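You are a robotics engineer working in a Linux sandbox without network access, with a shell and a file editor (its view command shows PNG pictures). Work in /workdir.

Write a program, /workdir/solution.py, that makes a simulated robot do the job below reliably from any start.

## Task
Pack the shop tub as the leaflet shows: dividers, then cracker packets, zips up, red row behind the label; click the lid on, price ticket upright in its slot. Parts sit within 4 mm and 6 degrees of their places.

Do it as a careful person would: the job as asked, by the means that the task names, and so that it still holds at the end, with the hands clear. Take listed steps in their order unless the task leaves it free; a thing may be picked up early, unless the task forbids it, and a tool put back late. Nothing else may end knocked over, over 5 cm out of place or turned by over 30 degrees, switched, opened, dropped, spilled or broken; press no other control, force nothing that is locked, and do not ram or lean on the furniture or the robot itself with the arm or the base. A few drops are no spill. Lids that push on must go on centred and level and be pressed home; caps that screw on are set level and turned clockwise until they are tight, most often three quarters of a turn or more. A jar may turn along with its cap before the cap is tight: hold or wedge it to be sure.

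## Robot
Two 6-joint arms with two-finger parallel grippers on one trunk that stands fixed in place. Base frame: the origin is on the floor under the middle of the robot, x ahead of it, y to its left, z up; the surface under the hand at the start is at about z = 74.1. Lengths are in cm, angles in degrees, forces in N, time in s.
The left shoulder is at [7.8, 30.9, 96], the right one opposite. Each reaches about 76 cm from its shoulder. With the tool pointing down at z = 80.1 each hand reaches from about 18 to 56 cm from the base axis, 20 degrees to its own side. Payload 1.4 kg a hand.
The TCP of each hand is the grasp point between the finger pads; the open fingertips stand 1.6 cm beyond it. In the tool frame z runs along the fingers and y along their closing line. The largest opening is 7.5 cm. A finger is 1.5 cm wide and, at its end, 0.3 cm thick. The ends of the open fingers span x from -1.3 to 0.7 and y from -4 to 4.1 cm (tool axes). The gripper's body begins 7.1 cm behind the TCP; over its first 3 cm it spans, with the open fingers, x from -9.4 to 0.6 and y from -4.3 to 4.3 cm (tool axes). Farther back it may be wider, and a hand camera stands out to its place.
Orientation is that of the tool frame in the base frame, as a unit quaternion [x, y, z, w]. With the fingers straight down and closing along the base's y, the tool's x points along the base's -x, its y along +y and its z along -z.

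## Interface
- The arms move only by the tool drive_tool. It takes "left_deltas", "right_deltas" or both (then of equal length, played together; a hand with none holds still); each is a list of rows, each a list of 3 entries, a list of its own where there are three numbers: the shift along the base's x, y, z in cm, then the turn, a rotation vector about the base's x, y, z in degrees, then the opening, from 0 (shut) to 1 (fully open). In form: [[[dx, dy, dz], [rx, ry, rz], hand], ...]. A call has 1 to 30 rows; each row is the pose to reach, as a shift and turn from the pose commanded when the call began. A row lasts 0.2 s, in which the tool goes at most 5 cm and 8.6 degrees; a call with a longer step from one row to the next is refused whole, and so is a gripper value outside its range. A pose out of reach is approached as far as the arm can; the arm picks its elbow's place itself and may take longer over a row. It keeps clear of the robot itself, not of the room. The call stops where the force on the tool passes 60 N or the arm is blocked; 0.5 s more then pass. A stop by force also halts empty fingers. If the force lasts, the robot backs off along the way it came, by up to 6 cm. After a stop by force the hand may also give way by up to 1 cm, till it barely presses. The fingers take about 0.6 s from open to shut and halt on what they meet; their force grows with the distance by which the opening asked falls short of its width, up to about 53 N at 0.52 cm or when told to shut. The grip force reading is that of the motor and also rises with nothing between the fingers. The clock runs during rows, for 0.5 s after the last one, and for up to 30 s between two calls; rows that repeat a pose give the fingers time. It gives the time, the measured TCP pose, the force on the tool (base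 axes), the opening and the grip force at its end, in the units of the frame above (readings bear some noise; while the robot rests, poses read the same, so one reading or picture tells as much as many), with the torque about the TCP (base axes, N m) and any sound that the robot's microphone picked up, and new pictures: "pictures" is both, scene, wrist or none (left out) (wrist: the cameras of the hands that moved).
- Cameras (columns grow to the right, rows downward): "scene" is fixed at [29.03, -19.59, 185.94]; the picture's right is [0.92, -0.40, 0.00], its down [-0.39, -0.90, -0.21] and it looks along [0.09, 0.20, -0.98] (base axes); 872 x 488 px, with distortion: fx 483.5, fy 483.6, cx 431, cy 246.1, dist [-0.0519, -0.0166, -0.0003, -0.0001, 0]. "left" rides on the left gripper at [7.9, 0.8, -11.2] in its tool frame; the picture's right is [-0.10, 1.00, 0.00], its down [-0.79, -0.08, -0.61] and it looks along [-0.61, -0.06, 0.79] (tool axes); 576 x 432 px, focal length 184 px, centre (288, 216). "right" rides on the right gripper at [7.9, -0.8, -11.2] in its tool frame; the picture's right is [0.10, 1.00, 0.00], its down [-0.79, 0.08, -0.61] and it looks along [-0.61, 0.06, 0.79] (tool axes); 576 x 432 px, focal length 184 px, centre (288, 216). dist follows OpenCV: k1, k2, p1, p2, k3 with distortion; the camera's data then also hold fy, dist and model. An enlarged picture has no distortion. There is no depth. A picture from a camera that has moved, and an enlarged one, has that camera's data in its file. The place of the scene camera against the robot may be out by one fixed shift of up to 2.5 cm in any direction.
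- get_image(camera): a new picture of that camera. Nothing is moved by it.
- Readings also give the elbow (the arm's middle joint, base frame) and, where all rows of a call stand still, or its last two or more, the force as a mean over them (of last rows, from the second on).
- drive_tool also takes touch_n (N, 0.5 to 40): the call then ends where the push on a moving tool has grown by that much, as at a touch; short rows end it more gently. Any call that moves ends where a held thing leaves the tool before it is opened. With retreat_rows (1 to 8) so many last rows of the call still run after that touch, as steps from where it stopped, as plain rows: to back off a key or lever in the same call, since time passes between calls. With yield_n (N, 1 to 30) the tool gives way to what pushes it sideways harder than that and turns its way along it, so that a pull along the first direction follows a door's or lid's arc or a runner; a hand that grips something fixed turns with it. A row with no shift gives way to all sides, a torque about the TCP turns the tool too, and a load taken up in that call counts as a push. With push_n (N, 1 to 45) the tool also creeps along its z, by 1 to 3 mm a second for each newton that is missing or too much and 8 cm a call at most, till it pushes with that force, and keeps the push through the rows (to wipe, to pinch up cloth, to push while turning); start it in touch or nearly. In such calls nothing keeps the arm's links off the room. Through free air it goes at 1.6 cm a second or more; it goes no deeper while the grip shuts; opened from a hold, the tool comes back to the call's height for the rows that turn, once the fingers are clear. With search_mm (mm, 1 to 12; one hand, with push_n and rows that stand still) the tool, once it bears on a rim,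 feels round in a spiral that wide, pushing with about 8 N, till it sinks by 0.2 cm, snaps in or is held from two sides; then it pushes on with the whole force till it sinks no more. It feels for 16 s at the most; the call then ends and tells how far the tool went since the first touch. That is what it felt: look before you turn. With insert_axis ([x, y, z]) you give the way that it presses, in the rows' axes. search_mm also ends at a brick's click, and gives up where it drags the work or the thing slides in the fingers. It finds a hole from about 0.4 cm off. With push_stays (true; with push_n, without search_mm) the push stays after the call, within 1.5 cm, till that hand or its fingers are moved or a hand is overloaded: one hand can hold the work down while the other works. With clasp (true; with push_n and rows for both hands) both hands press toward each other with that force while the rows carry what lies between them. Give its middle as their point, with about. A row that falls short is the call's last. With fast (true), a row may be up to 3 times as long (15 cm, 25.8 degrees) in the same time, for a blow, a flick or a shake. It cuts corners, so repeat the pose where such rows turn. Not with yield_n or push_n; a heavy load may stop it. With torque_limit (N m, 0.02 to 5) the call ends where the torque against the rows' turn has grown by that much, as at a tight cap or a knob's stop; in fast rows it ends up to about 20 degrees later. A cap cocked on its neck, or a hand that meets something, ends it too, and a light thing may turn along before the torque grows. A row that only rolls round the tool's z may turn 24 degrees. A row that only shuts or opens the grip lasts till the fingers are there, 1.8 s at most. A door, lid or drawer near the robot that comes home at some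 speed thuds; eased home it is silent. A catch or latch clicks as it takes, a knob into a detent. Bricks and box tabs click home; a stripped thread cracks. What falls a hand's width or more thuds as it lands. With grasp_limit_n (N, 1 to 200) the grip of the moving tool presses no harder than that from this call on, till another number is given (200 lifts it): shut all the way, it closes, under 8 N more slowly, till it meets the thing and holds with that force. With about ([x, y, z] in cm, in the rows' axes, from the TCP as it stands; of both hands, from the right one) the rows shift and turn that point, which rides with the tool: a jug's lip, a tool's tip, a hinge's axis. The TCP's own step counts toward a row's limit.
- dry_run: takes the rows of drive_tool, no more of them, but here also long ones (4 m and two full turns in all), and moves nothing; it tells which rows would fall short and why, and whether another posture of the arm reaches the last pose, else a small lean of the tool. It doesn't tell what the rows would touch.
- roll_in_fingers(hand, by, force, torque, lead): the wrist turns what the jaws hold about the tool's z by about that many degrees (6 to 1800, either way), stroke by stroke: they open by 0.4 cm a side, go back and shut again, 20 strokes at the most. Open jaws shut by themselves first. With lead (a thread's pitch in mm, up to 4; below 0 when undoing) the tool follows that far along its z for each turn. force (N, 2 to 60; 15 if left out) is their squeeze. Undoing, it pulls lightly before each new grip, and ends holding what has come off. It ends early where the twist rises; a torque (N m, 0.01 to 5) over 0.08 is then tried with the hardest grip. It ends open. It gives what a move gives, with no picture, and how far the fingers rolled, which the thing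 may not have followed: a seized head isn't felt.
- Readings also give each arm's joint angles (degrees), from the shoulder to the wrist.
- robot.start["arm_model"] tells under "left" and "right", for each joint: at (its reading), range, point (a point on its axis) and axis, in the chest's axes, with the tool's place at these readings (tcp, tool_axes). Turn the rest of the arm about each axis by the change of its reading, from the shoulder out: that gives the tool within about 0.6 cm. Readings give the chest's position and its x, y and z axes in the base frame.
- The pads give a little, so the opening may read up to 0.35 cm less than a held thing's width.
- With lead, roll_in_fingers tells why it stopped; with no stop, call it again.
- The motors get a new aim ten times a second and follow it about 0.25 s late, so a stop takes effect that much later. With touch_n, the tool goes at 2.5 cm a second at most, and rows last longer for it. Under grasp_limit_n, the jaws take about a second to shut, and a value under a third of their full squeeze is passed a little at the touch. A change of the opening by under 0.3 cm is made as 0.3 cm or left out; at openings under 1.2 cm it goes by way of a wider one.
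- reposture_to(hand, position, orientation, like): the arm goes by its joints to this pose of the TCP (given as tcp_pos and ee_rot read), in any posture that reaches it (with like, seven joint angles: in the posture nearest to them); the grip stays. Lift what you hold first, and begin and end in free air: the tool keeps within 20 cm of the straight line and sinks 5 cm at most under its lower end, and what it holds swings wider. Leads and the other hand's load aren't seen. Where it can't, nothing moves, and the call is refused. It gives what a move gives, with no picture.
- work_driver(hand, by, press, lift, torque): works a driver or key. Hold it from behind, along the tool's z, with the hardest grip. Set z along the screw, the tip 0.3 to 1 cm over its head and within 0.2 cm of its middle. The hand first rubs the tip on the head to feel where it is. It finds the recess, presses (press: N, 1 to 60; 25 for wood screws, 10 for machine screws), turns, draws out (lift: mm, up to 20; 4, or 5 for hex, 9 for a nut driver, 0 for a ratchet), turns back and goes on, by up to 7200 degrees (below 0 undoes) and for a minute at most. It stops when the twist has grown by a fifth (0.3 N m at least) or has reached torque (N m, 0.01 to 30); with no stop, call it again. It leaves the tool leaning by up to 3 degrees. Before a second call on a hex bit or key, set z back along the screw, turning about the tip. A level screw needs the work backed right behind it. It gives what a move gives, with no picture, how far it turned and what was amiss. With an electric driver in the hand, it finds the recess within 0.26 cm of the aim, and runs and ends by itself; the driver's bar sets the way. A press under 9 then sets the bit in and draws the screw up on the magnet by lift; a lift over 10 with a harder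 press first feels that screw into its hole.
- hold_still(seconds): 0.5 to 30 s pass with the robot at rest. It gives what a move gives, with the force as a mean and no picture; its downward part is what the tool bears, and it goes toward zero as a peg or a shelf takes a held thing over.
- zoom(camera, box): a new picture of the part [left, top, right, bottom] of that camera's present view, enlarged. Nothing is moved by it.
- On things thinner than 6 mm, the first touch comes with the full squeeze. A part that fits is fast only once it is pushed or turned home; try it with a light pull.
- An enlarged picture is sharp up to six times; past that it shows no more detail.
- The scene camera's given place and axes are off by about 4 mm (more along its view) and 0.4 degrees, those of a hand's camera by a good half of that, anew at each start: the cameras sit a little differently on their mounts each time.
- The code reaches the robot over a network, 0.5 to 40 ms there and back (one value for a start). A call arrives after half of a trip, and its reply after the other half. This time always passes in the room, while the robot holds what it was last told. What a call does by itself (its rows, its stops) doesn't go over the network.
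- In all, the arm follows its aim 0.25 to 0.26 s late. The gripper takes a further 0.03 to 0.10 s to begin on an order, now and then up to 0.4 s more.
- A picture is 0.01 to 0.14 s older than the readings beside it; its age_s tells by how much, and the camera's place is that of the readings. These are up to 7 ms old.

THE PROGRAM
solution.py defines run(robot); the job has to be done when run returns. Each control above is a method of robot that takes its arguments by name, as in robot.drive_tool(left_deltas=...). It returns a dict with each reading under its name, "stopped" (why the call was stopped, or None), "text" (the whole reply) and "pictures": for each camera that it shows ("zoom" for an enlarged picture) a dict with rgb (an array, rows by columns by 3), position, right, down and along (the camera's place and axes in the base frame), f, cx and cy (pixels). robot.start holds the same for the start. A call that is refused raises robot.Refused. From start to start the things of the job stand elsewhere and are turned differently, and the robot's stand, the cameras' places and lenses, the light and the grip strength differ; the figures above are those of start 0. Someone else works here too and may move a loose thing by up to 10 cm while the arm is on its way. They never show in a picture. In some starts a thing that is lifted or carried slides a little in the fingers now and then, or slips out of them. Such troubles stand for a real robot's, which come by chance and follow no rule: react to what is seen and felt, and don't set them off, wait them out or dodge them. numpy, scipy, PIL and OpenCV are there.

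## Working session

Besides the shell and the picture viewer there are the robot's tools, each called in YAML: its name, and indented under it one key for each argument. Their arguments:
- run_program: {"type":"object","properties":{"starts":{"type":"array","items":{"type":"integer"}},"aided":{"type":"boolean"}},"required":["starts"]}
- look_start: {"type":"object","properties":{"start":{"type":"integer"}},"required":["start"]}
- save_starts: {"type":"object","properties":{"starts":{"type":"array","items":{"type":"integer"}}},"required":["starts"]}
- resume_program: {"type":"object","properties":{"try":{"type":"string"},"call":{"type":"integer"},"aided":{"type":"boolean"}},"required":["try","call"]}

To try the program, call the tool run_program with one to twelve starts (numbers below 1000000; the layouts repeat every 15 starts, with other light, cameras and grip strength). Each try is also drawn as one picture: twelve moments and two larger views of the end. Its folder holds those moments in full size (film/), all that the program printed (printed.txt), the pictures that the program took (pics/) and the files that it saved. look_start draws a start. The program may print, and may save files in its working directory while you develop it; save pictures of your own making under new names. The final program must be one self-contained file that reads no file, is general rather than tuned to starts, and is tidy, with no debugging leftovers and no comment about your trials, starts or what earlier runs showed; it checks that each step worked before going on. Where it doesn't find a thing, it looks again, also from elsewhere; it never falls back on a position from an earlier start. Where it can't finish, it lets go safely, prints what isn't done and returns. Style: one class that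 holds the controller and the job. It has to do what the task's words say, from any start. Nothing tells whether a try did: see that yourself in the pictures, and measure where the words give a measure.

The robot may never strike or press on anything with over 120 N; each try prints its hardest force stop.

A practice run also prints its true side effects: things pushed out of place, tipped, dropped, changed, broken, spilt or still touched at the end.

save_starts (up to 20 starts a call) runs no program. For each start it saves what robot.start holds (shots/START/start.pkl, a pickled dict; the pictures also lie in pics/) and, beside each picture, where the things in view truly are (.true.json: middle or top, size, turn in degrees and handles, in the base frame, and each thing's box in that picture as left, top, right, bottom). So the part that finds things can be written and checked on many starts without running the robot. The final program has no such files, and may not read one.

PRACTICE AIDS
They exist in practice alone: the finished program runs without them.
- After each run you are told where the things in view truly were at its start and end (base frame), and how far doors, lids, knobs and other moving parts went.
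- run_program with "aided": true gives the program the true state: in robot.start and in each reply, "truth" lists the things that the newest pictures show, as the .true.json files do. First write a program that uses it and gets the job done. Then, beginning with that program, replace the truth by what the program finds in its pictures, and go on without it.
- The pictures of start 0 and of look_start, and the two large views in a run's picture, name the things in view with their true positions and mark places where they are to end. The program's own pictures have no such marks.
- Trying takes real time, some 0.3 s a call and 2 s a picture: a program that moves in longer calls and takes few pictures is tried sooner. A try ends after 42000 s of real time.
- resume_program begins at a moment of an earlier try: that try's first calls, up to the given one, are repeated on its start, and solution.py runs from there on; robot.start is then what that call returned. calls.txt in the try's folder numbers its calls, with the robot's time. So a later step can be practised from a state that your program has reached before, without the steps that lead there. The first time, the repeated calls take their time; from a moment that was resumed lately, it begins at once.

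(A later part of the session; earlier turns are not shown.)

```bash
cd /workdir && cat src/d_core.py
```

```text
class Packer:
    """The filter, the arms' control and the job."""

    PLAY = np.array([.15, .15, .15, .25, .25, .25])

    def __init__(self, robot):
        self.robot = robot
        self.mean, self.covariance = np.zeros(0), np.zeros((0, 0))
        self.scale = self.unknown([.025])
        self.left, self.right = self.arms = [self.new_arm(name) for name in ('left', 'right')]
        self.read(robot.start)
        self.things, self.heard = [], ''
        self.prepare_job()

    # ------------------------------------------------------------ filter

    def unknown(self, sigma):
        slots = np.arange(len(sigma)) + len(self.mean)
        self.mean = np.r_[self.mean, np.zeros(len(sigma))]
        self.covariance = np.pad(self.covariance, (0, len(sigma)))
        self.covariance[slots, slots] = np.square(sigma)
        return slots

    def new_arm(self, name):
        start = self.robot.start
        data, camera = start['arm_model'][name], start['pictures'][name]
        chest = frame(np.array(start['chest axes']).T, start['chest position'])
        axes = np.array(data['axis'])[JOINTS] @ chest[:3, :3].T
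        chain = Record(axes=axes / np.linalg.norm(axes, axis=1)[:, None], zero=np.array(data['at'])[JOINTS],
                       points=apply(chest, np.array(data['point'])[JOINTS]),
                       tool=self.squared(chest @ frame(np.array(data['tool_axes']).T, data['tcp'])))
        hand = frame(from_quaternion(start[name + '_ee_rot']), start[name + '_tcp_pos'])
        eye = self.squared(frame(np.array([camera['right'], camera['down'], camera['along']]).T, camera['position']))
        limits = np.array(data['range'])[JOINTS] + (3, -3)
        limits[2, 0] = 30
        arm = Record(name=name, side=1 if name == 'left' else -1, chain=chain, limits=limits, joints=chain.zero,
                     mount=inverse(hand) @ eye, focal=camera['f'], size=np.array(camera['rgb'].shape[1::-1]),
                     offset=self.unknown([1, 1, 1, 3.5, 3.5, 3.5]), play=self.unknown(self.PLAY),
                     base=self.unknown([2.5, 2.5, 1.6] if name == 'left' else [0, 0, 1.6]),
                     seat=self.unknown(sigmas(.2, .25)), grip=1., parent=None)
        arm.slots = np.r_[arm.offset, arm.play, arm.base, arm.seat]
        return arm

    @staticmethod
    def squared(pose):
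        left, _, right = np.linalg.svd(pose[:3, :3])
        return frame(left @ right, pose[:3, 3])

    def new_thing(self, name, shape, hull, repeats=(), enough=.6, **handling):
        """hull is the box to keep clear of; repeats are the steps at which the thing looks the same."""
        thing = Record(name=name, shape=shape, hull=np.reshape(hull, (3, 2)), repeats=repeats, enough=enough,
                       parent=None, base=None, settled=True, fallen=False, stops=0,
                       slots=self.unknown([0.] * 6), **handling)
        self.things.append(thing)
        return thing

    def assume(self, thing, parent, base, sigma):
        """Starts a thing afresh at base in its parent's frame; no parent means on the table."""
        thing.parent, thing.base = parent, base
        self.mean[thing.slots] = self.covariance[thing.slots] = self.covariance[:, thing.slots] = 0
        self.loosen(thing, sigma)

    def assume_standing(self, thing, pose, length=5., angle=20.):
        base = shift(*pose[:2, 3]) @ turn(W, heading(pose))
        self.assume(thing, None, base, sigmas((length, length, .03), (.1, .1, angle)))

    def loosen(self, thing, sigma, about=np.eye(4)):
        """Adds to a thing's uncertainty, along and round the axes of a frame that is given in its own."""
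        lever = np.kron(np.eye(2), about[:3, :3])
        lever[:3, 3:] = np.cross(about[:3, 3], about[:3, :3].T).T
        self.covariance[np.ix_(thing.slots, thing.slots)] += lever * np.square(sigma) @ lever.T

    def pose(self, item, state=None):
        """The pose of a thing or a hand, or with None that of the table."""
        state = self.mean if state is None else state
        if item is None:
            return on_table()
        if not self.is_arm(item):
            return self.pose(item.parent, state) @ item.base @ twist(state[item.slots])
        pose = forward(item.chain, item.joints + state[item.offset] + state[item.play]) @ item.rest
        pose[:3, 3] = ORIGIN + (pose[:3, 3] + state[item.base] - ORIGIN) / (1 + state[self.scale[0]])
        return pose

    def is_arm(self, item):
        return item is self.left or item is self.right

    def eye(self, arm, state=None):
        state = self.mean if state is None else state
        mount = arm.mount @ twist(state[arm.seat])
        mount[:3, 3] /= 1 + state[self.scale[0]]
        return self.pose(arm, state) @ mount

    def seen_from(self, arm, thing, state=None):
        """A thing's pose in a camera's frame, and how its twist follows the filter's state."""
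        state = self.mean if state is None else state
        slots, item = [*self.scale, *arm.slots], thing
        while item is not None:
            slots, item = slots + list(item.slots), item.parent
        pose = inverse(self.eye(arm, state)) @ self.pose(thing, state)
        slope = np.zeros((6, len(state)))
        for slot in set(slots):
            nudged = state.copy()
            nudged[slot] += 1e-4
            slope[:, slot] = untwist(inverse(self.eye(arm, nudged) @ pose) @ self.pose(thing, nudged)) * 1e4
        return pose, slope

    def update(self, arm, thing, found):
        damp = np.linalg.inv(np.eye(6) + found.information * sigmas(.02, .06) ** 2)
        information, pull, state = damp @ found.information, damp @ found.pull, self.mean
        for _ in range(3):
            pose, slope = self.seen_from(arm, thing, state)
            cross = self.covariance @ slope.T
            gain = cross @ np.linalg.inv(np.eye(6) + information @ slope @ cross)
            away = untwist(inverse(found.pose) @ pose) + slope @ (self.mean - state)
            state = self.mean + gain @ (pull - information @ away)
        self.mean = state
        self.covariance -= gain @ information @ cross.T
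        self.covariance = (self.covariance + self.covariance.T) / 2

    def read(self, reply):
        """Takes in the readings; the joints' play, wider in a stretched arm, is forgotten as they move."""
        for arm in self.arms:
            joints = np.array(reply[arm.name + '_joint angles'])[JOINTS]
            travel = np.abs(joints - arm.joints)
            keep = np.exp(-travel / 3 - np.linalg.norm(travel) / 30)
            self.mean[arm.play] *= keep
            self.covariance[arm.play] *= keep[:, None]
            self.covariance[:, arm.play] *= keep
            stretched = np.clip((55 - joints[2]) / 20, 0, 1) * abs(self.mean[arm.offset[3]])
            self.covariance[arm.play, arm.play] += (1 - keep ** 2) * (1 + stretched ** 2) * self.PLAY ** 2
            self.covariance[arm.offset, arm.offset] += .03 ** 2 * np.linalg.norm(travel) / 30
            arm.joints, arm.width = joints, reply[arm.name + '_grip_width']
            arm.force = np.array(reply[arm.name + '_wrist_force'])
            arm.reading = frame(from_quaternion(reply[arm.name + '_ee_rot']), reply[arm.name + '_tcp_pos'])
            arm.rest = inverse(forward(arm.chain, joints)) @ arm.reading

    # ------------------------------------------------------------ looking

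    def photograph(self, arm, points=None, margin=1.5):
        """A picture enlarged to show the points, or else the whole view."""
        half, middle = arm.size / 2, arm.size / 2
        if points is not None:
            points = apply(inverse(self.eye(arm)), points)
            spots = np.clip(project(Record(focal=arm.focal, centre=half), points), 0, arm.size)
            reach = np.ptp(spots, axis=0) / 2 + margin * arm.focal / max(np.median(points[:, 2]), 5)
            half = np.ceil(np.clip((reach / half).max(), 1 / 6, 1) * half / (4, 3) - 1e-6) * (4, 3)
            middle = np.clip((spots.min(0) + spots.max(0)) // 2, half, arm.size - half)
        reply = self.robot.zoom(camera=arm.name, box=[int(k) for k in (*(middle - half), *(middle + half))])
        picture = reply['pictures']['zoom']
        return Record(arm=arm, rgb=np.asarray(picture['rgb'], np.float32), focal=picture['f'], covers=[],
                      centre=np.array([picture['cx'], picture['cy']]) - .5)

    def whole(self, thing):
        """A thing's model together with the parts that are settled in it."""
        parts = [part for part in self.things if part.parent is thing and part.settled]
        return joined(thing.shape, *(placed(part.shape, part.base) for part in parts)) if parts else thing.shape

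    def extent(self, *things):
        return np.vstack([apply(self.pose(thing), self.whole(thing).edges[:, POINT]) for thing in things])

    def cover(self, view, thing):
        back = inverse(self.eye(view.arm))
        others = [(other, other.shape) for other in self.things if other.base is not None and other is not thing
                  and not (other.parent is thing and other.settled)]
        others += [(arm, hand_model(arm.width)) for arm in self.arms]
        view.covers = [(back @ self.pose(item), shape.blocks) for item, shape in others]

    def measure(self, view, thing, starts=(None,), reach=None):
        expected, slope = self.seen_from(view.arm, thing)
        spread, shape = slope @ self.covariance @ slope.T, self.whole(thing)
        self.cover(view, thing)
        return max((fit(view, shape, expected, spread, start, reach) for start in starts),
                   key=lambda found: found.agreed * found.score * (1 - .15 * (found.surprise > 50)))

    def jolt(self, thing):
        """Allows for a slip of a thing in the fingers, or for a nudge where it stands."""
        if self.is_arm(thing.parent):
            self.loosen(thing, sigmas((.5, .05, .5), (1 + 5 * thing.fallen, 6, 1)), thing.grasp)
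        elif thing.parent is None and not thing.fallen:
            self.loosen(thing, sigmas((.4, .4, 0), (0, 0, 2.5)))
        else:
            self.loosen(thing, sigmas(.3, 3))

    def track(self, view, thing):
        """Corrects the filter by a thing that the picture shows about where it is expected."""
        found = self.measure(view, thing)
        before = self.covariance.copy()
        if found.score < .95:
            self.jolt(thing)
            expected, slope = self.seen_from(view.arm, thing)
            draws = np.random.default_rng(0).multivariate_normal(ZERO.repeat(2), slope @ self.covariance @ slope.T, 8)
            starts = [None] + [expected @ twist(1.2 * draw) for draw in draws]
            if thing.repeats and found.score < .8:
                pose = self.pose(thing)
                starts += self.guesses(view, thing, pose[:2, 3], (8, 8), heading(pose) + np.arange(-9, 10, 3))[0][:5]
            elif self.is_arm(thing.parent):
                pivot = thing.grasp
                starts += [expected @ pivot @ turn(V, angle) @ inverse(pivot) for angle in range(-27, 28, 6)]
            moved = self.measure(view, thing, starts)
            if moved.agreed > 1.12 * found.agreed + 2 and moved.score > found.score or found.surprise > 50:
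                found = moved
            else:
                self.covariance = before.copy()
        if found.score < thing.enough or found.surprise > 50 or found.agreed < 6:
            self.covariance = before
            return False
        self.update(view.arm, thing, found)
        return True

    def guesses(self, view, thing, middle, extent, yaws):
        """Likely poses, in the camera's frame, of a thing within extent of middle, and their error in px."""
        eye = self.eye(view.arm)
        grid = np.mgrid[-extent[0]:extent[0] + .1:.8, -extent[1]:extent[1] + .1:.8, 0:1].reshape(3, -1).T
        centre = inverse(eye) @ on_table(*middle)
        slack = int(np.clip(.6 * view.focal / np.linalg.norm(centre[:3, 3]), 2, 9))
        poses = [centre @ turn(W, yaw) for yaw in yaws]
        return search(view, self.whole(thing), poses, grid @ eye[:3, :3], slack, 10), 2.2 * slack

    def candidate(self, view, thing, middle, extent, yaws):
        """The best fit of a thing that stands within extent of middle, and its pose; changes nothing."""
        eye, (starts, reach) = self.eye(view.arm), self.guesses(view, thing, middle, extent, yaws)
        before, fits = (self.mean.copy(), self.covariance.copy(), thing.parent, thing.base), []
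        for _ in range(4):
            for start in starts:
                self.assume_standing(thing, eye @ start, 8., 25.)
                fits.append(self.measure(view, thing, reach=reach))
            best = np.argmax([found.agreed * found.score * (found.surprise < 40) for found in fits])
            if best < len(fits) - len(starts):
                break
            starts = [fits[best].pose @ shift(way * u, way * v) for u, v in thing.repeats for way in (-1, 1)]
        self.mean, self.covariance, thing.parent, thing.base = before
        return fits[best], eye @ fits[best].pose

    def make_out(self, views, part, middle, extent):
        """The fit of a part that lies anyhow within extent of middle, from pairs of views."""
        if not views:
            return Record(pose=np.eye(4), merit=0)
        grid = np.mgrid[0:2 * extent + 6:.5, 0:2 * extent + 6:.5, 0:19:.5]
        space = Record(low=np.r_[middle[:2] - extent - 3, ORIGIN[2] + .1], step=.5, size=grid.shape[1:])
        grid, points = grid.reshape(3, -1).T + space.low, np.zeros((0, 3))
        space.taken = self.room(grid, part, self.tub, self.tray, self.rack, exact=True) < .3
        if part.wrinkled:
            points = thinned(np.vstack([wrinkles(*pair) for pair in zip(views[::2], views[1::2])]))
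            points = points[(self.room(points, part, exact=True) > .4) & (points[:, 2] > ORIGIN[2] + .8)
                            & (np.abs(points - middle)[:, :2].max(1) < extent + 2)]
            counts = np.bincount(cells_of(space, points), minlength=len(grid)).reshape(space.size)
            space.skin = np.minimum(gaussian_filter(counts * 1., .9) * 2, 1).ravel()
        else:
            space.skin = np.mean([tinted(view, int(part.shape.edges[0, TINT]), grid) for view in views], 0) ** 2 * .7
        for view in views[::2]:
            view.open = ~np.any([hidden(apply(inverse(view.eye @ cover), grid), inverse(cover)[:3, 3], blocks)
                                 for cover, blocks in view.covers], axis=0)
        starts = sift(views[::2], space, part.shape.edges, part.source, 14)
        fits = [fit_all(views, points, part.shape, start) for start in starts]
        core = (box_points(part.hull) + part.hull.mean(1)) / 2
        for found in fits:
            free = space.taken[cells_of(space, apply(found.pose, core))].mean() < .5
            found.merit = (found.merit + .06 * found.pose[2, 2]) * free
        self.fits = fits
        return max(fits, key=lambda found: found.merit)

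    def find(self, arm, thing, middle, extent, yaws):
        """Searches the camera's view for a standing thing, then an enlargement of the likeliest place."""
        corners = np.array([(x, y, z) for x in (-1, 1) for y in (-1, 1) for z in (0, 1)])
        view = self.photograph(arm, apply(on_table(*middle), corners * (*extent, 9)), 5.)
        _, pose = self.candidate(view, thing, middle, extent, yaws)
        view = self.photograph(arm, apply(pose, self.whole(thing).edges[:, POINT]), 4.)
        found, pose = self.candidate(view, thing, pose[:2, 3], (4.8, 4.8), heading(pose) + np.arange(-16, 17, 4))
        if found.score < thing.enough or found.agreed < 20 or found.surprise > 40:
            return False
        expected, slope = self.seen_from(arm, thing)
        away = untwist(inverse(expected) @ found.pose)[:2]
        if away @ np.linalg.solve(slope[:2] @ self.covariance @ slope[:2].T, away) > 12:
            self.assume_standing(thing, pose, 8., 25.)
        self.update(arm, thing, found)
        return True

    # ------------------------------------------------------------ moving

    def joints_for(self, arm, target, near=None):
        """The joint readings that truly bring the hand to target, or None if it is out of reach."""
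        error = self.mean[arm.offset] + self.mean[arm.play]
        position = ORIGIN + (target[:3, 3] - ORIGIN) * (1 + self.mean[self.scale[0]]) - self.mean[arm.base]
        if near is None:
            bearing = self.bearing(arm, position)
            spin = np.clip((heading(target @ turn(V, 180)) - bearing + 180) % 360 - 180, -110, 110)
            near = np.array([-arm.side * bearing, 45, 75, 45, 90, arm.side * spin])
        joints, miss = solve_joints(arm.chain, frame(target[:3, :3], position) @ inverse(arm.rest), near + error,
                                    arm.limits + error[:, None])
        return joints - error if miss < .03 else None

    def reaches(self, arm, *targets):
        return all(self.joints_for(arm, target) is not None for target in targets)

    def drive(self, arm, path, grip=None, **options):
        """Plays joint readings as rows; returns why the call was stopped, if it was."""
        arm.grip = arm.grip if grip is None else float(np.clip(grip, 0, 1))
        poses = [forward(arm.chain, joints) @ arm.rest for joints in path]
        for first in range(0, len(poses), 18):
            rows, last = [], arm.reading
            for pose in poses[first:first + 18]:
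                step = untwist(inverse(last) @ pose)
                count = int(np.ceil(max(np.linalg.norm(step[:3]) / 4.8, np.linalg.norm(step[3:]) / DEG / 8.2, .5)))
                for between in (blend(last, pose, (k + 1) / count) for k in range(count)):
                    spin = turn_vector(between[:3, :3] @ arm.reading[:3, :3].T) / DEG
                    rows.append([(between[:3, 3] - arm.reading[:3, 3]).tolist(), spin.tolist(), arm.grip])
                last = pose
            reply = self.robot.drive_tool(**{arm.name + '_deltas': rows[:30]}, pictures='none', **options)
            self.read(reply)
            self.heard += reply.get('heard') or ''
            if 'left the tool' in (reply['stopped'] or ''):
                raise Slipped('a thing slipped out of the %s hand' % arm.name)
            if reply['stopped']:
                return reply['stopped']
        return None

    def glide(self, arm, *targets, pace=2.5, wait=0, **options):
        """Moves the hand along straight lines after wait rows; pace is in cm a row."""
        path, joints, last = [arm.joints] * wait, arm.joints, self.pose(arm)
        for target in targets:
            step = untwist(inverse(last) @ target)
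            count = int(np.ceil(max(np.linalg.norm(step[:3]), np.linalg.norm(step[3:]) / DEG / 2.4, .01) / pace))
            for k in range(count):
                joints = self.joints_for(arm, blend(last, target, (k + 1) / count), joints)
                if joints is None:
                    raise Setback('a place is out of the %s arm\'s reach' % arm.name)
                path.append(joints)
            last = target
        return self.drive(arm, path, **options)

    def carried(self, arm):
        return next((thing for thing in self.things if thing.parent is arm), None)

    def probes(self, arm, opening):
        """Points on the outside of a hand, its camera and its load, in the tool's frame."""
        points = [hand_points(opening)]
        load = self.carried(arm)
        if load is not None:
            points.append(apply(self.in_hand(load), box_points(load.hull)))
        return np.vstack(points)

    def in_hand(self, thing):
        return thing.base @ twist(self.mean[thing.slots])

    def room(self, points, *ignore, exact=False):
        """How far each of the points stays from the things on the table: from their hulls, unless exact."""
        least = np.full(len(points), np.inf)
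        for thing in self.things:
            if not self.is_arm(thing.parent) and not any(thing is other for other in ignore):
                local = apply(inverse(self.pose(thing)), points)
                for box in thing.shape.solids if exact else [thing.hull]:
                    least = np.minimum(least, np.maximum(box[:, 0] - local, local - box[:, 1]).max(1))
        return least

    def headroom(self, points, *ignore):
        return np.minimum(self.room(points, *ignore), points[:, 2] - ORIGIN[2]).min()

    def pose_at(self, arm, joints):
        now, arm.joints = arm.joints, joints
        pose, arm.joints = self.pose(arm), now
        return pose

    def raised(self, arm, pose, rise):
        """Joints for a pose lifted by rise, with the fingers leant outward as far as the reach asks."""
        across = np.cross(W, self.outward(arm, pose))
        for lean in range(0, 41, 5):
            joints = self.joints_for(arm, frame(rotation(-across * lean * DEG) @ pose[:3, :3], pose[:3, 3] + rise * W))
            if joints is not None:
                return joints
        return None

    def travel(self, arm, target, opening=None):
        """Moves the hand through free air by its joints, in as low an arch as clears everything."""
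        goal, start = self.joints_for(arm, target), self.pose(arm)
        if goal is None:
            raise Setback('a place is out of the %s arm\'s reach' % arm.name)
        probes, best = self.probes(arm, max(arm.width, opening or 0)), None
        ends = min(self.headroom(apply(pose, probes)) for pose in (start, target))
        for rise in (0, 2, 4, 7, 10):
            stops = [self.raised(arm, pose, rise) for pose in (start, target)] if rise else []
            path = [arm.joints]
            for stop in [joints for joints in stops if joints is not None] + [goal]:
                count = 1 + int(np.abs(stop - path[-1]).max() / 4)
                path += list(np.linspace(path[-1], stop, count + 1)[1:])
            middle = path[len(path) // 4:-(len(path) // 4) or None]
            room = min(self.headroom(apply(self.pose_at(arm, joints), probes)) - needed
                       for part, needed in ((path, min(ends - .2, 1.5)), (middle, min(ends + .5, 1.5)))
                       for joints in part)
            if best is None or room > best[0] + .05:
                best = room, path
            if room >= 0:
                break
        path = best[1]
        path = path[1:-1] + [(path[-2] + 3 * goal) / 4, goal]
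        if self.drive(arm, path, None if opening is None else opening / OPEN):
            raise Setback('the %s arm was stopped on its way' % arm.name)

    def above(self, arm, pose, rise):
        """The pose lifted by rise, or by as much of it as the arm reaches."""
        for part in (1, .8, .6, .4, .2):
            joints = self.raised(arm, pose, rise * part)
            if joints is not None:
                return self.pose_at(arm, joints)
        return pose

    def lift(self, arm, straight, rise):
        """Takes the hand up by rise, of which the first part is straight up."""
        pose = self.pose(arm)
        steps = [shift(z=height) @ pose for height in range(1, straight + 1)]
        self.glide(arm, *[step for step in steps if self.reaches(arm, step)][-1:], self.above(arm, pose, rise), pace=1.6)

    def press(self, arm, force, rows=8):
        self.drive(arm, [arm.joints] * rows, push_n=force, insert_axis=[0, 0, -1])

    def relax(self, arm):
        """Eases off a press, by which the soft joints have been bent."""
        for _ in range(4):
            if arm.force[2] > 7:
                self.glide(arm, shift(z=(arm.force[2] - 3) / 25) @ self.pose(arm), pace=.6)

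    def set_grip(self, arm, opening, **options):
        """Opens or shuts the fingers to so many cm."""
        self.drive(arm, [arm.joints] * 2, opening / OPEN, **options)

    def vantage(self, arm, point, yaw, pitch, roll, distance, ahead=10.):
        """The hand's pose that shows a point so many degrees ahead of the fingers' direction."""
        pose = tool(yaw, pitch, roll)
        ray = pose[:3, :3] @ (-np.sin(ahead * DEG), 0, np.cos(ahead * DEG))
        return shift(*(point - distance * ray - pose[:3, :3] @ arm.mount[:3, 3])) @ pose

    def bearing(self, arm, point):
        way = point - arm.chain.points[0]
        return np.arctan2(way[1], way[0]) / DEG

    def outward(self, arm, pose):
        return turn(W, self.bearing(arm, pose[:3, 3]))[:3, 0]

    def height(self, pose):
        return pose[2, 3] - ORIGIN[2]
```

```bash
cd /workdir && sed -n 1,440p src/e_job.py
```

```text
    # ------------------------------------------------------------ survey

    def prepare_job(self):
        def upright(length, width, height):
            return -length, length, -width, width, 0, height

        def plate(name, make, length, height):
            return self.new_thing(name, make(), upright(length, PLATE.half, height), enough=.5, arm=self.left,
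                                  shapes=(make(), make(False)), wrinkled=False, post=SIDE_POST,
                                  bite=-.3, opening=2.1, release=1.2, squeeze=200, rolls=9)

        self.tub = self.new_thing('tub', tub_model(), upright(TUB.length, TUB.width, TUB.height), enough=.55)
        self.rack = self.new_thing('rack', rack_model(), (-RACK.length, RACK.length, -8.4, 5.9, 0, RACK.height),
                                   [(0, RACK.pitch), (1.5, 0)], enough=.45)
        self.tray = self.new_thing('tray', tray_model(), upright(10.45, 8.85, TRAY.height),
                                   [(0, TRAY.row), (TRAY.pitch, 0)], enough=.42)
        self.lid = self.new_thing('lid', lid_model(), upright(LID.length, LID.width, LID.top), arm=self.left,
                                  shapes=[lid_model()] * 2, wrinkled=False, post=SIDE_POST,
                                  bite=-.1, opening=3., release=3., squeeze=200, rolls=21)
        self.ticket = plate('ticket', ticket_model, TICKET.width, TICKET.height)
        self.shorts = [plate('short divider', short_model, PLATE.short, PLATE.height) for _ in range(2)]
        self.longs = [plate('long divider', long_model, PLATE.long, PLATE.height) for _ in range(3)]
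        pillow = packet_model()
        self.packets = [self.new_thing('packet', pillow, upright(PACKET.width, PACKET.half, PACKET.height), enough=.4,
                                       arm=self.right, shapes=[pillow] * 2, wrinkled=True, post=FRONT_POST,
                                       bite=1., opening=2.4, release=1., squeeze=12, rolls=6) for _ in range(12)]
        for slot, part in enumerate([self.ticket, *self.shorts, *self.longs], -3):
            part.home = self.rack, shift(0, slot * RACK.pitch, RACK.foot)
            self.assume(part, *part.home, sigmas(.05, .3))
        for k, part in enumerate(self.packets):
            part.home = self.tray, shift((k % 3 - 1) * TRAY.pitch, (k // 3 - 1.5) * TRAY.row, TRAY.foot)
            part.settled = False
            self.assume(part, *part.home, sigmas(.1, 1.))
        for thing in (self.tub, self.rack, self.tray, self.lid):
            self.assume_standing(thing, shift(-100, 0))
            thing.origin = None
        self.site = None

    def other(self, arm):
        return self.left if arm is self.right else self.right

    def parts_of(self, stand):
        return [part for part in self.things if part.parent is stand]

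    def near(self, thing, pose, length, angle):
        return (np.abs(untwist(inverse(pose) @ self.pose(thing))) < sigmas(length, angle)).all()

    def park(self, arm, post=SIDE_POST):
        """Takes a hand out of the other's way, to where its camera overlooks the packing place."""
        x, y, z, yaw, pitch = post
        pose = shift(x, y * arm.side, z) @ tool(yaw * arm.side, pitch)
        if np.linalg.norm(self.pose(arm)[:3, 3] - pose[:3, 3]) > 3:
            self.travel(arm, pose, None if self.carried(arm) else 1.2)

    def discover(self, arm, thing, middle, extent, yaws=np.arange(-145, -34, 6.)):
        """Finds a thing somewhere round middle, from one lookout after another."""
        for aside, yaw, pitch, distance in ((0, 0, 20, 42), (8, 20, 25, 38), (-8, -20, 25, 38), (0, 0, 40, 42)):
            point = np.array([middle[0] - 3, middle[1] + aside, ORIGIN[2]])
            poses = (self.vantage(arm, point, self.bearing(arm, point) / 2 + yaw, pitch + more, 0, distance + more / 2)
                     for more in range(0, 31, 5))
            pose = next((pose for pose in poses if self.height(pose) > 17 and self.reaches(arm, pose)), None)
            if pose is not None:
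                self.travel(arm, pose, None if self.carried(arm) else OPEN)
                if self.find(arm, thing, middle, extent, yaws):
                    return
        raise Setback('the %s was not found' % thing.name)

    def overlook(self, arm, pose, yaw, pitch, roll, distance):
        """Takes a camera over a place, from the side that yaw gives, leaning as the reach asks."""
        point = apply(pose, (0, -1, 3))
        bearing = self.bearing(arm, point)
        poses = (self.vantage(arm, point, bearing + yaw, pitch + more * np.cos(yaw * DEG),
                              roll - more * np.sin(yaw * DEG), distance + more / 4) for more in range(0, 31, 5))
        pose = next((pose for pose in poses if self.height(pose) > 15 and self.reaches(arm, pose)), None)
        if pose is not None:
            self.travel(arm, pose, OPEN)
        return pose is not None

    def calibrate(self, arm, thing):
        """Looks at a thing from several sides, which brings out the arm's hidden errors."""
        for side in ((0, 25, 0, 30), (60, 10, -15, 27), (0, 15, 15, 28), (-65, 10, 20, 28), (-20, 35, -15, 36)):
            if self.overlook(arm, self.pose(thing), *side):
                self.locate(arm, thing)

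    def sample_tints(self, view):
        """The colour that shines through each packet's shoulder, and on how many px it shows."""
        u, w = np.mgrid[-1.6:1.7:.15, 5.4:7.3:.15].reshape(2, -1)
        picture, samples = np.log(cv2.GaussianBlur(view.rgb, (0, 0), 1.5) + 5), np.zeros((12, 3))
        for sample, packet in zip(samples, self.packets):
            pose = inverse(self.eye(view.arm)) @ self.pose(packet)
            eye = inverse(pose)[:3, 3] - (0, 0, 6.5)
            points = apply(pose, np.c_[u, np.sign(eye[1]) * np.minimum((8.3 - w) / 2.4, .9), w])
            spots = project(view, points)
            clear = ((spots > 2) & (spots < np.array(picture.shape[1::-1]) - 3)).all(1)
            self.cover(view, packet)
            for cover, blocks in view.covers:
                clear &= ~hidden(apply(inverse(cover), points), inverse(cover)[:3, 3], blocks + (-.2, .2))
            if clear.sum() > 20:
                red, green, blue = picture[tuple(spots[clear].round().astype(int).T[::-1])].T
                facing = max(abs(eye[1]) / np.linalg.norm(eye) - .15, 0)
                sample[:] = np.mean(red - green), np.mean(blue - green), clear.mean() * facing
        return samples

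    def sort_packets(self):
        """Tells the packets' colours, three of each, from as many looks as it takes to be sure."""
        arm, tray, names = self.right, self.tray, np.repeat(list(COLOURS), 3)
        wanted = np.array([COLOURS[name] for name in names])
        wanted -= wanted.mean(0)
        looks, doubt = [], 1.
        for yaw, pitch, distance in ((0, 25, 34), (-20, 15, 32), (20, 35, 36), (25, 15, 30), (-25, 30, 34)):
            facing = heading(self.pose(tray)) + 90 - self.bearing(arm, self.pose(tray)[:3, 3])
            if self.overlook(arm, self.pose(tray), facing + yaw, pitch, 0, distance):
                self.locate(arm, tray)
                shoulders = [apply(self.pose(packet), (0, 0, 7)) for packet in self.packets]
                looks.append(self.sample_tints(self.photograph(arm, shoulders, 3.)))
            if len(looks) < 3:
                continue
            samples, weights, tints = np.array(looks)[..., :2], np.array(looks)[..., 2:] + 1e-6, np.zeros((12, 2))
            for _ in range(8):
                casts = ((samples - tints) * weights).sum(1, keepdims=True) / weights.sum(1, keepdims=True)
                tints = ((samples - casts) * weights).sum(0) / weights.sum(0)
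            tints = (tints - tints.mean(0)) * wanted.std() / tints.std(0).mean()
            costs = np.square(tints[:, None] - wanted).sum(2)
            rows, chosen = linear_sum_assignment(costs)
            doubt = costs[rows, chosen].sum() / np.square(wanted).sum()
            for packet, name in zip(self.packets, names[chosen]):
                packet.name = name + ' packet'
            if (names[costs.argmin(1)] == names[chosen]).all() and weights.sum(0).min() > .2:
                break
        if doubt > .4:
            raise Setback('the packets\' colours could not be told')

    def survey(self):
        for arm in self.arms:
            self.park(arm)
        self.discover(self.right, self.tray, (50, -27), (14, 22))
        self.calibrate(self.right, self.tray)
        self.sort_packets()
        self.park(self.right)
        self.discover(self.left, self.rack, (50, 32), (16, 24))
        self.calibrate(self.left, self.rack)
        self.discover(self.left, self.lid, (70, 35), (17, 21))
        self.discover(self.left, self.tub, (55, 0), (12, 20))
        self.seek(self.right, self.tub)

    def seek(self, arm, thing):
        """Searches for a thing round its last known place, first without moving."""
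        pose = self.pose(thing)
        around = pose[:2, 3], (12, 12), heading(pose) + SWING
        if not self.find(arm, thing, *around):
            self.park(self.other(arm))
            self.discover(arm, thing, *around)

    def locate(self, arm, thing, *beside):
        """Looks at a standing thing again, and at those beside; searches for it if it is no longer where it was."""
        view = self.photograph(arm, self.extent(thing, *beside))
        if not self.track(view, thing):
            return self.seek(arm, thing)
        for other in beside:
            self.track(view, other)

    # ------------------------------------------------------------ shifting things on the table

    def approach(self, arm, stand, choose, rise, opening):
        """Hovers over the grasp that choose() gives in the frame of stand, until a look confirms it."""
        for _ in range(5):
            grasp = choose()
            if grasp is None:
                raise OutOfReach('the %s is out of reach' % stand.name)
            before = self.pose(stand) @ grasp
            self.travel(arm, self.above(arm, before, rise), opening)
            hover = self.pose(arm)
            self.locate(arm, stand)
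            moved = untwist(inverse(before) @ self.pose(stand) @ grasp) / sigmas(1, 6)
            stayed = np.linalg.norm(self.pose(arm)[:3, 3] - hover[:3, 3]) < 1.5
            if np.linalg.norm(moved) < 1 and stayed and self.reaches(arm, self.pose(stand) @ grasp):
                return grasp
        raise Setback('the %s does not stay in its place' % stand.name)

    def descend(self, arm, target, touch=12):
        """Comes down on a pose from straight above; returns by how much it was stopped short."""
        over = shift(z=2.5) @ target
        self.glide(arm, over if self.reaches(arm, over) else self.above(arm, target, 2.5))
        self.glide(arm, target, touch_n=touch)
        if self.pose(arm)[2, 3] < target[2, 3] - .15:
            self.glide(arm, target)
        return self.pose(arm)[2, 3] - target[2, 3]

    def berth(self, stand, *poses):
        """How far a stand would stay from the other things on its way through the poses."""
        points = box_points(stand.hull)
        way = [blend(a, b, part) for a, b in zip(poses, poses[1:]) for part in np.linspace(.15, 1, 7)] or poses
        return self.room(np.vstack([apply(pose, points) for pose in way]), stand, *self.parts_of(stand)).min()

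    def detours(self, stand, goal):
        """Poses by way of which a stand may slide to goal, those that keep clear of the other things first."""
        start = self.pose(stand)
        poses = [blend(start, goal, .5), shift(y=goal[1, 3] - start[1, 3]) @ start, shift(goal[0, 3] - start[0, 3]) @ start]
        poses += [shift(x, y) @ blend(start, goal, part) for part in (0, .5) for x in (-3, -7) for y in (0, -3, 3)]
        return sorted(poses, key=lambda pose: -min(self.berth(stand, start, pose, goal), 1.5))

    def first_grip(self, arm, stand, grasps, opening, *poses):
        """The first grasp that the arm reaches with the stand at each pose, clear of the other things."""
        probes, own = self.probes(arm, opening), self.parts_of(stand) if stand is self.tub else []
        for grasp in grasps:
            if (all(self.reaches(arm, pose @ grasp, shift(z=1.5) @ pose @ grasp) for pose in poses)
                    and self.headroom(apply(poses[0] @ grasp, probes), stand, *own) > .15):
                return grasp
        return None

    def slide(self, arm, stand, goal, grasps, opening):
        """Takes a stand by a wall and slides it to goal, round whatever is in the way."""
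        self.park(self.other(arm))
        grasp = self.approach(arm, stand, lambda: self.first_grip(arm, stand, grasps, opening, self.pose(stand), goal),
                              max(12 - grasps[0][2, 3], 5), opening)
        start = self.pose(stand)
        stand.origin = start if stand.origin is None else stand.origin
        if self.descend(arm, start @ grasp) > .5:
            self.lift(arm, 3, 7)
            return
        detour = next((pose for pose in self.detours(stand, goal) if self.reaches(arm, pose @ grasp)), start)
        self.set_grip(arm, 0, grasp_limit_n=30)
        with suppress(Slipped):
            self.glide(arm, *(shift(z=.3) @ pose @ grasp for pose in (start, detour, goal)), goal @ grasp, pace=1.)
        self.set_grip(arm, opening)
        self.assume_standing(stand, self.pose(arm) @ inverse(grasp), 1., 6.)
        self.lift(arm, 3, 9)
        self.locate(arm, stand)

    def slide_tub(self, goal):
        """Slides the tub by an end wall or by its lid's ridge, with the hand that stands more upright there."""
        tub, options = self.tub, []
        aside, depth = (-.5, -.3) if any(part.wrinkled for part in self.parts_of(tub)) else (0, .7)
        for arm in self.arms:
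            grasps = [shift(-arm.side * (TUB.length - .1), v, TUB.height - depth) @ tool(90, pitch)
                      for pitch in range(15, 51, 5) for v in (aside, aside - TUB.row)]
            if self.lid.parent is tub:
                grasps = [shift(z=LID.seat + LID.top) @ tool(flip, pitch) for pitch in (15, 30) for flip in (0, 180)]
            grasp = self.first_grip(arm, tub, grasps, 2.6, shift(1.) @ self.pose(tub), goal)
            if grasp is not None and not self.carried(arm):
                options.append((grasp[2, 2], arm, grasps))
        if not options:
            raise OutOfReach('the tub is out of reach')
        _, arm, grasps = min(options, key=lambda option: option[0])
        self.slide(arm, tub, goal, grasps, 2.6)
        self.locate(self.other(arm), tub)

    def fetch_tub(self):
        """Brings the tub to a place where both hands reach all of it."""
        if self.site is None:
            self.site = max((on_table(x, y) @ turn(W, -90) for x in (37, 35.5, 34) for y in (-1, 1, -3)),
                            key=lambda pose: min(self.berth(self.tub, pose), 3.5))
        for _ in range(4):
            if self.near(self.tub, self.site, 1.5, 7):
                return
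            with suppress(OutOfReach):
                self.slide_tub(self.site)
        raise Setback('the tub could not be brought to the packing place')

    def slide_tray(self, goal):
        """Slides the tray by the front wall of an empty pocket."""
        pockets = [packet.home[1] for packet in self.packets if packet.parent is not self.tray]
        grasps = [pocket @ shift(u, -1.38, TRAY.height - TRAY.foot - .2) @ tool(flip, pitch)
                  for pocket in pockets for flip, u in ((180, 1.5), (0, -1.5), (0, 0)) for pitch in (15, 25)]
        self.slide(self.right, self.tray, goal, grasps, 1.8)

    def bring_tray(self, packet):
        """Slides the tray as little as it takes to have all its packets within reach, or at least this one."""
        tray, start = self.tray, self.pose(self.tray)
        moves = sorted(product(range(-14, 1, 2), range(-10, 5, 2), (0, -12, 12)),
                       key=lambda move: np.linalg.norm(np.multiply(move, (1, 1.5, .4))))
        goals = [shift(x, y) @ start @ turn(W, angle) for x, y, angle in moves[1:]]
        for wanted, spare in ((self.parts_of(tray), 2.), ([packet], 1.)):
            for goal in goals:
                if (self.berth(tray, goal) > 1.5 and self.berth(tray, start, self.detours(tray, goal)[0], goal) > 1
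                        and all(self.least_roll(part, shift(spare) @ goal @ part.base) <= part.rolls
                                for part in wanted[::-1])):
                    return self.slide_tray(goal)
        raise Setback('the %s cannot be brought within reach' % packet.name)

    def slide_rack(self, goal):
        """Slides the rack by a pair of bars from which the divider is gone."""
        grasps = [shift(0, v, RACK.height + .8) @ tool(flip, pitch, out * roll) for roll in (0, 5, 10, 15)
                  for v in (2 * RACK.pitch, 0) for pitch in (15, 25) for flip, out in ((0, 1), (180, -1))]
        self.slide(self.left, self.rack, goal, grasps, 2.1)

    def drag(self, arm, spot, way):
        """Presses the fingertip down from a spot and draws it along; returns the shift that it made."""
        self.glide(arm, spot @ shift(z=-1.5), spot, pace=.8)
        self.press(arm, 3)
        start = self.pose(arm)
        self.glide(arm, shift(*way) @ start, pace=.6, wait=1, push_n=3, insert_axis=[0, 0, -1])
        end = self.pose(arm)
        self.glide(arm, end @ shift(z=-1), pace=.6)
        walled_in = self.room(end[None, :3, 3])[0] < -1
        self.lift(arm, *(10, 11) if walled_in else (2, 7))
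        return shift(*(end - start)[:2, 3])

    def drag_lid(self, way, spots, opening, tilts):
        """Draws the lid over the table, with the lower fingertip pressed down from one of the spots."""
        arm, lid = self.left, self.lid
        grasps = [shift(*spot) @ tool(flip, pitch, out * tilt) @ shift(0, -out * opening / 2, -TIP) for tilt in tilts
                  for spot in spots for pitch in (15, 25, 5, 35) for flip, out in ((0, 1), (180, -1))]

        def choose():
            return self.first_grip(arm, lid, grasps, opening, self.pose(lid), shift(*way) @ self.pose(lid))

        grasp = self.approach(arm, lid, choose, 4., opening)
        self.assume_standing(lid, self.drag(arm, self.pose(lid) @ grasp, way) @ self.pose(lid), 1.2, 7.)
        self.locate(arm, lid)

    def bring_lid(self):
        """Draws the lid in until its ridge can be taken, and the rack too where that is in the way."""
        lid, arm = self.lid, self.left
        behind_ridge = 10, [(0, 1.5, LID.top + .5)], 0., range(10, 46, 5)
        in_slot = 6, [(u, .35, LID.top + .5) for u in (0, -2, 2)], 1.55, (54, 58, 62)
        hooks = behind_ridge, in_slot, (6, [(0, -4.5, LID.height + .7)], 0., (45, 50, 55, 60))
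        for _ in range(10):
            pose = self.pose(lid)
            inward = -self.outward(arm, pose)
            ways = np.arange(0, 26.)
            rolls = [self.least_roll(lid, shift(*way * inward) @ pose) for way in ways]
            free = next((way - 1 for way in ways[1:] if self.berth(lid, shift(*way * inward) @ pose) < 1.2), ways[-1])
            enough, easy = (next((way for way, roll in zip(ways, rolls) if roll <= most), ways[-1])
                            for most in (lid.rolls - 3, 6))
            if rolls[0] <= 9 or (rolls[0] <= lid.rolls and free < 3):
                return
            if free < enough:
                self.slide_rack(shift(*min(easy - free + 1, 12) * inward) @ self.pose(self.rack))
                continue
            for most, *hook in hooks:
                with suppress(OutOfReach):
                    self.drag_lid(min(easy, free, most) * inward, *hook)
                    break
        raise Setback('the lid could not be drawn within reach')

    # ------------------------------------------------------------ taking and setting parts

    def grasps(self, part, pose):
        """The reachable grasps on the top of a part at this pose, those with the least roll first."""
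        arm, top = part.arm, shift(z=part.hull[2, 1] + part.bite)
        for roll in range(0, part.rolls + 1, 3):
            for flip in (0, 180)[::arm.side]:
                outward = np.sign((pose @ tool(flip))[:3, 1] @ self.outward(arm, pose))
                for pitch in (15, 20, 25, 10):
                    grasp = top @ tool(flip, pitch, outward * roll)
                    if (self.reaches(arm, pose @ grasp, shift(z=2) @ pose @ grasp)
                            and self.raised(arm, pose @ grasp, 7) is not None):
                        yield roll, grasp, top @ tool(flip, pitch)

    def least_roll(self, part, pose):
        return next(self.grasps(part, pose), (90,))[0]

    def facing(self, arm, pose, grasp):
        """The way round, of the two that look alike, in which an arm can hold a part at a pose."""
        return next((half for half in (np.eye(4), turn(W, 180)) if self.reaches(arm, pose @ half @ grasp)), None)

    def seize(self, arm, part, grasp, squeeze, widths=(EMPTY, OPEN)):
        """Shuts the fingers on a part; opens them again unless they halt within the widths."""
        opening = arm.width
        try:
            self.set_grip(arm, 0, grasp_limit_n=squeeze)
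        except Slipped:  # drawn out of the other hand
            self.set_grip(arm, 0)
        if not widths[0] < arm.width < widths[1]:
            self.set_grip(arm, opening)
            return False
        part.grasp, part.settled = grasp, False
        self.assume(part, arm, inverse(grasp), np.zeros(6))
        self.loosen(part, sigmas((.3, .05, .25), (4, 4, 1) if part.fallen else (.7, 1.2, .7)), grasp)
        return True

    def take(self, part, hover):
        """Takes a standing part by its top, in a way that lets the arm bring it to hover in the tub's frame."""
        arm, stand = part.arm, part.parent or part

        def choose():
            for _, grasp, held in self.grasps(part, self.pose(part)):
                if self.facing(arm, shift(.7) @ self.pose(self.tub) @ hover, held) is not None:
                    part.grasp = held
                    return inverse(self.pose(stand)) @ self.pose(part) @ grasp
            return None

        self.park(self.other(arm), part.post)
        for _ in range(2):
            grasp = self.approach(arm, stand, choose, 5., 1.5 if stand is self.tub else part.opening)
            part.source = self.pose(part)
            taken = self.descend(arm, self.pose(stand) @ grasp) < .45 and self.seize(arm, part, part.grasp, part.squeeze)
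            self.lift(arm, *(10, 11) if stand is self.tub else (3, 7))
            if taken:
                return
        raise Slipped('the %s is not where it stood' % part.name)

    def miss(self, part, goal):
        """How far a part is from goal in the tub's frame: at its foot, or at its middle once it is let go."""
        middle = shift(z=part.hull[2, 1] / 2 * (not self.is_arm(part.parent)))
        return np.abs(untwist(inverse(self.pose(self.tub) @ goal @ middle) @ self.pose(part) @ middle))

    def inspect(self, arm, part):
        """Looks at the tub and at a part that the arm is setting into it, with both cameras."""
        for eye in (self.other(arm), arm):
            view = self.photograph(eye, self.extent(self.tub, part), 1.)
            self.track(view, self.tub)
            if not part.wrinkled or self.height(self.pose(part)) > TUB.height - 1:
                self.track(view, part)

    def bring(self, part, goal, **options):
        return self.glide(part.parent, self.pose(self.tub) @ goal @ inverse(self.in_hand(part)), **options)

    def carry(self, part, hover):
        """Carries a held part to hover in the tub's frame; returns the way round that it faces."""
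        arm, tub = part.parent, self.tub
        for _ in range(4):
            self.park(self.other(arm), part.post)
            before, grasp = self.pose(tub), inverse(self.in_hand(part))
            half = self.facing(arm, before @ hover, grasp)
            if half is None:
                self.site = NEAR_SITE
            else:
                self.travel(arm, before @ hover @ half @ grasp)
            self.locate(self.other(arm), tub, part)
            if half is not None and np.linalg.norm((self.pose(tub) - before)[:2, 3]) < 1.5:
                return half
            self.fetch_tub()
        raise Setback('the %s could not be brought over the tub' % part.name)

    def lower(self, part, place, stages, slack):
        """Lowers a held part, setting it straight at each (rise, tolerance); tells whether it got to its place."""
        for rise, tolerance in stages:
            for _ in range(4):
                self.bring(part, shift(z=rise) @ place, touch_n=8)
                self.inspect(part.parent, part)
                miss = self.miss(part, shift(z=rise) @ place)
                if (miss < tolerance).all() or miss[2] > .7:
                    break
            if part.parent.width < EMPTY:
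                raise Slipped('the %s is not in the hand' % part.name)
            if miss[2] > .7:
                return False
```

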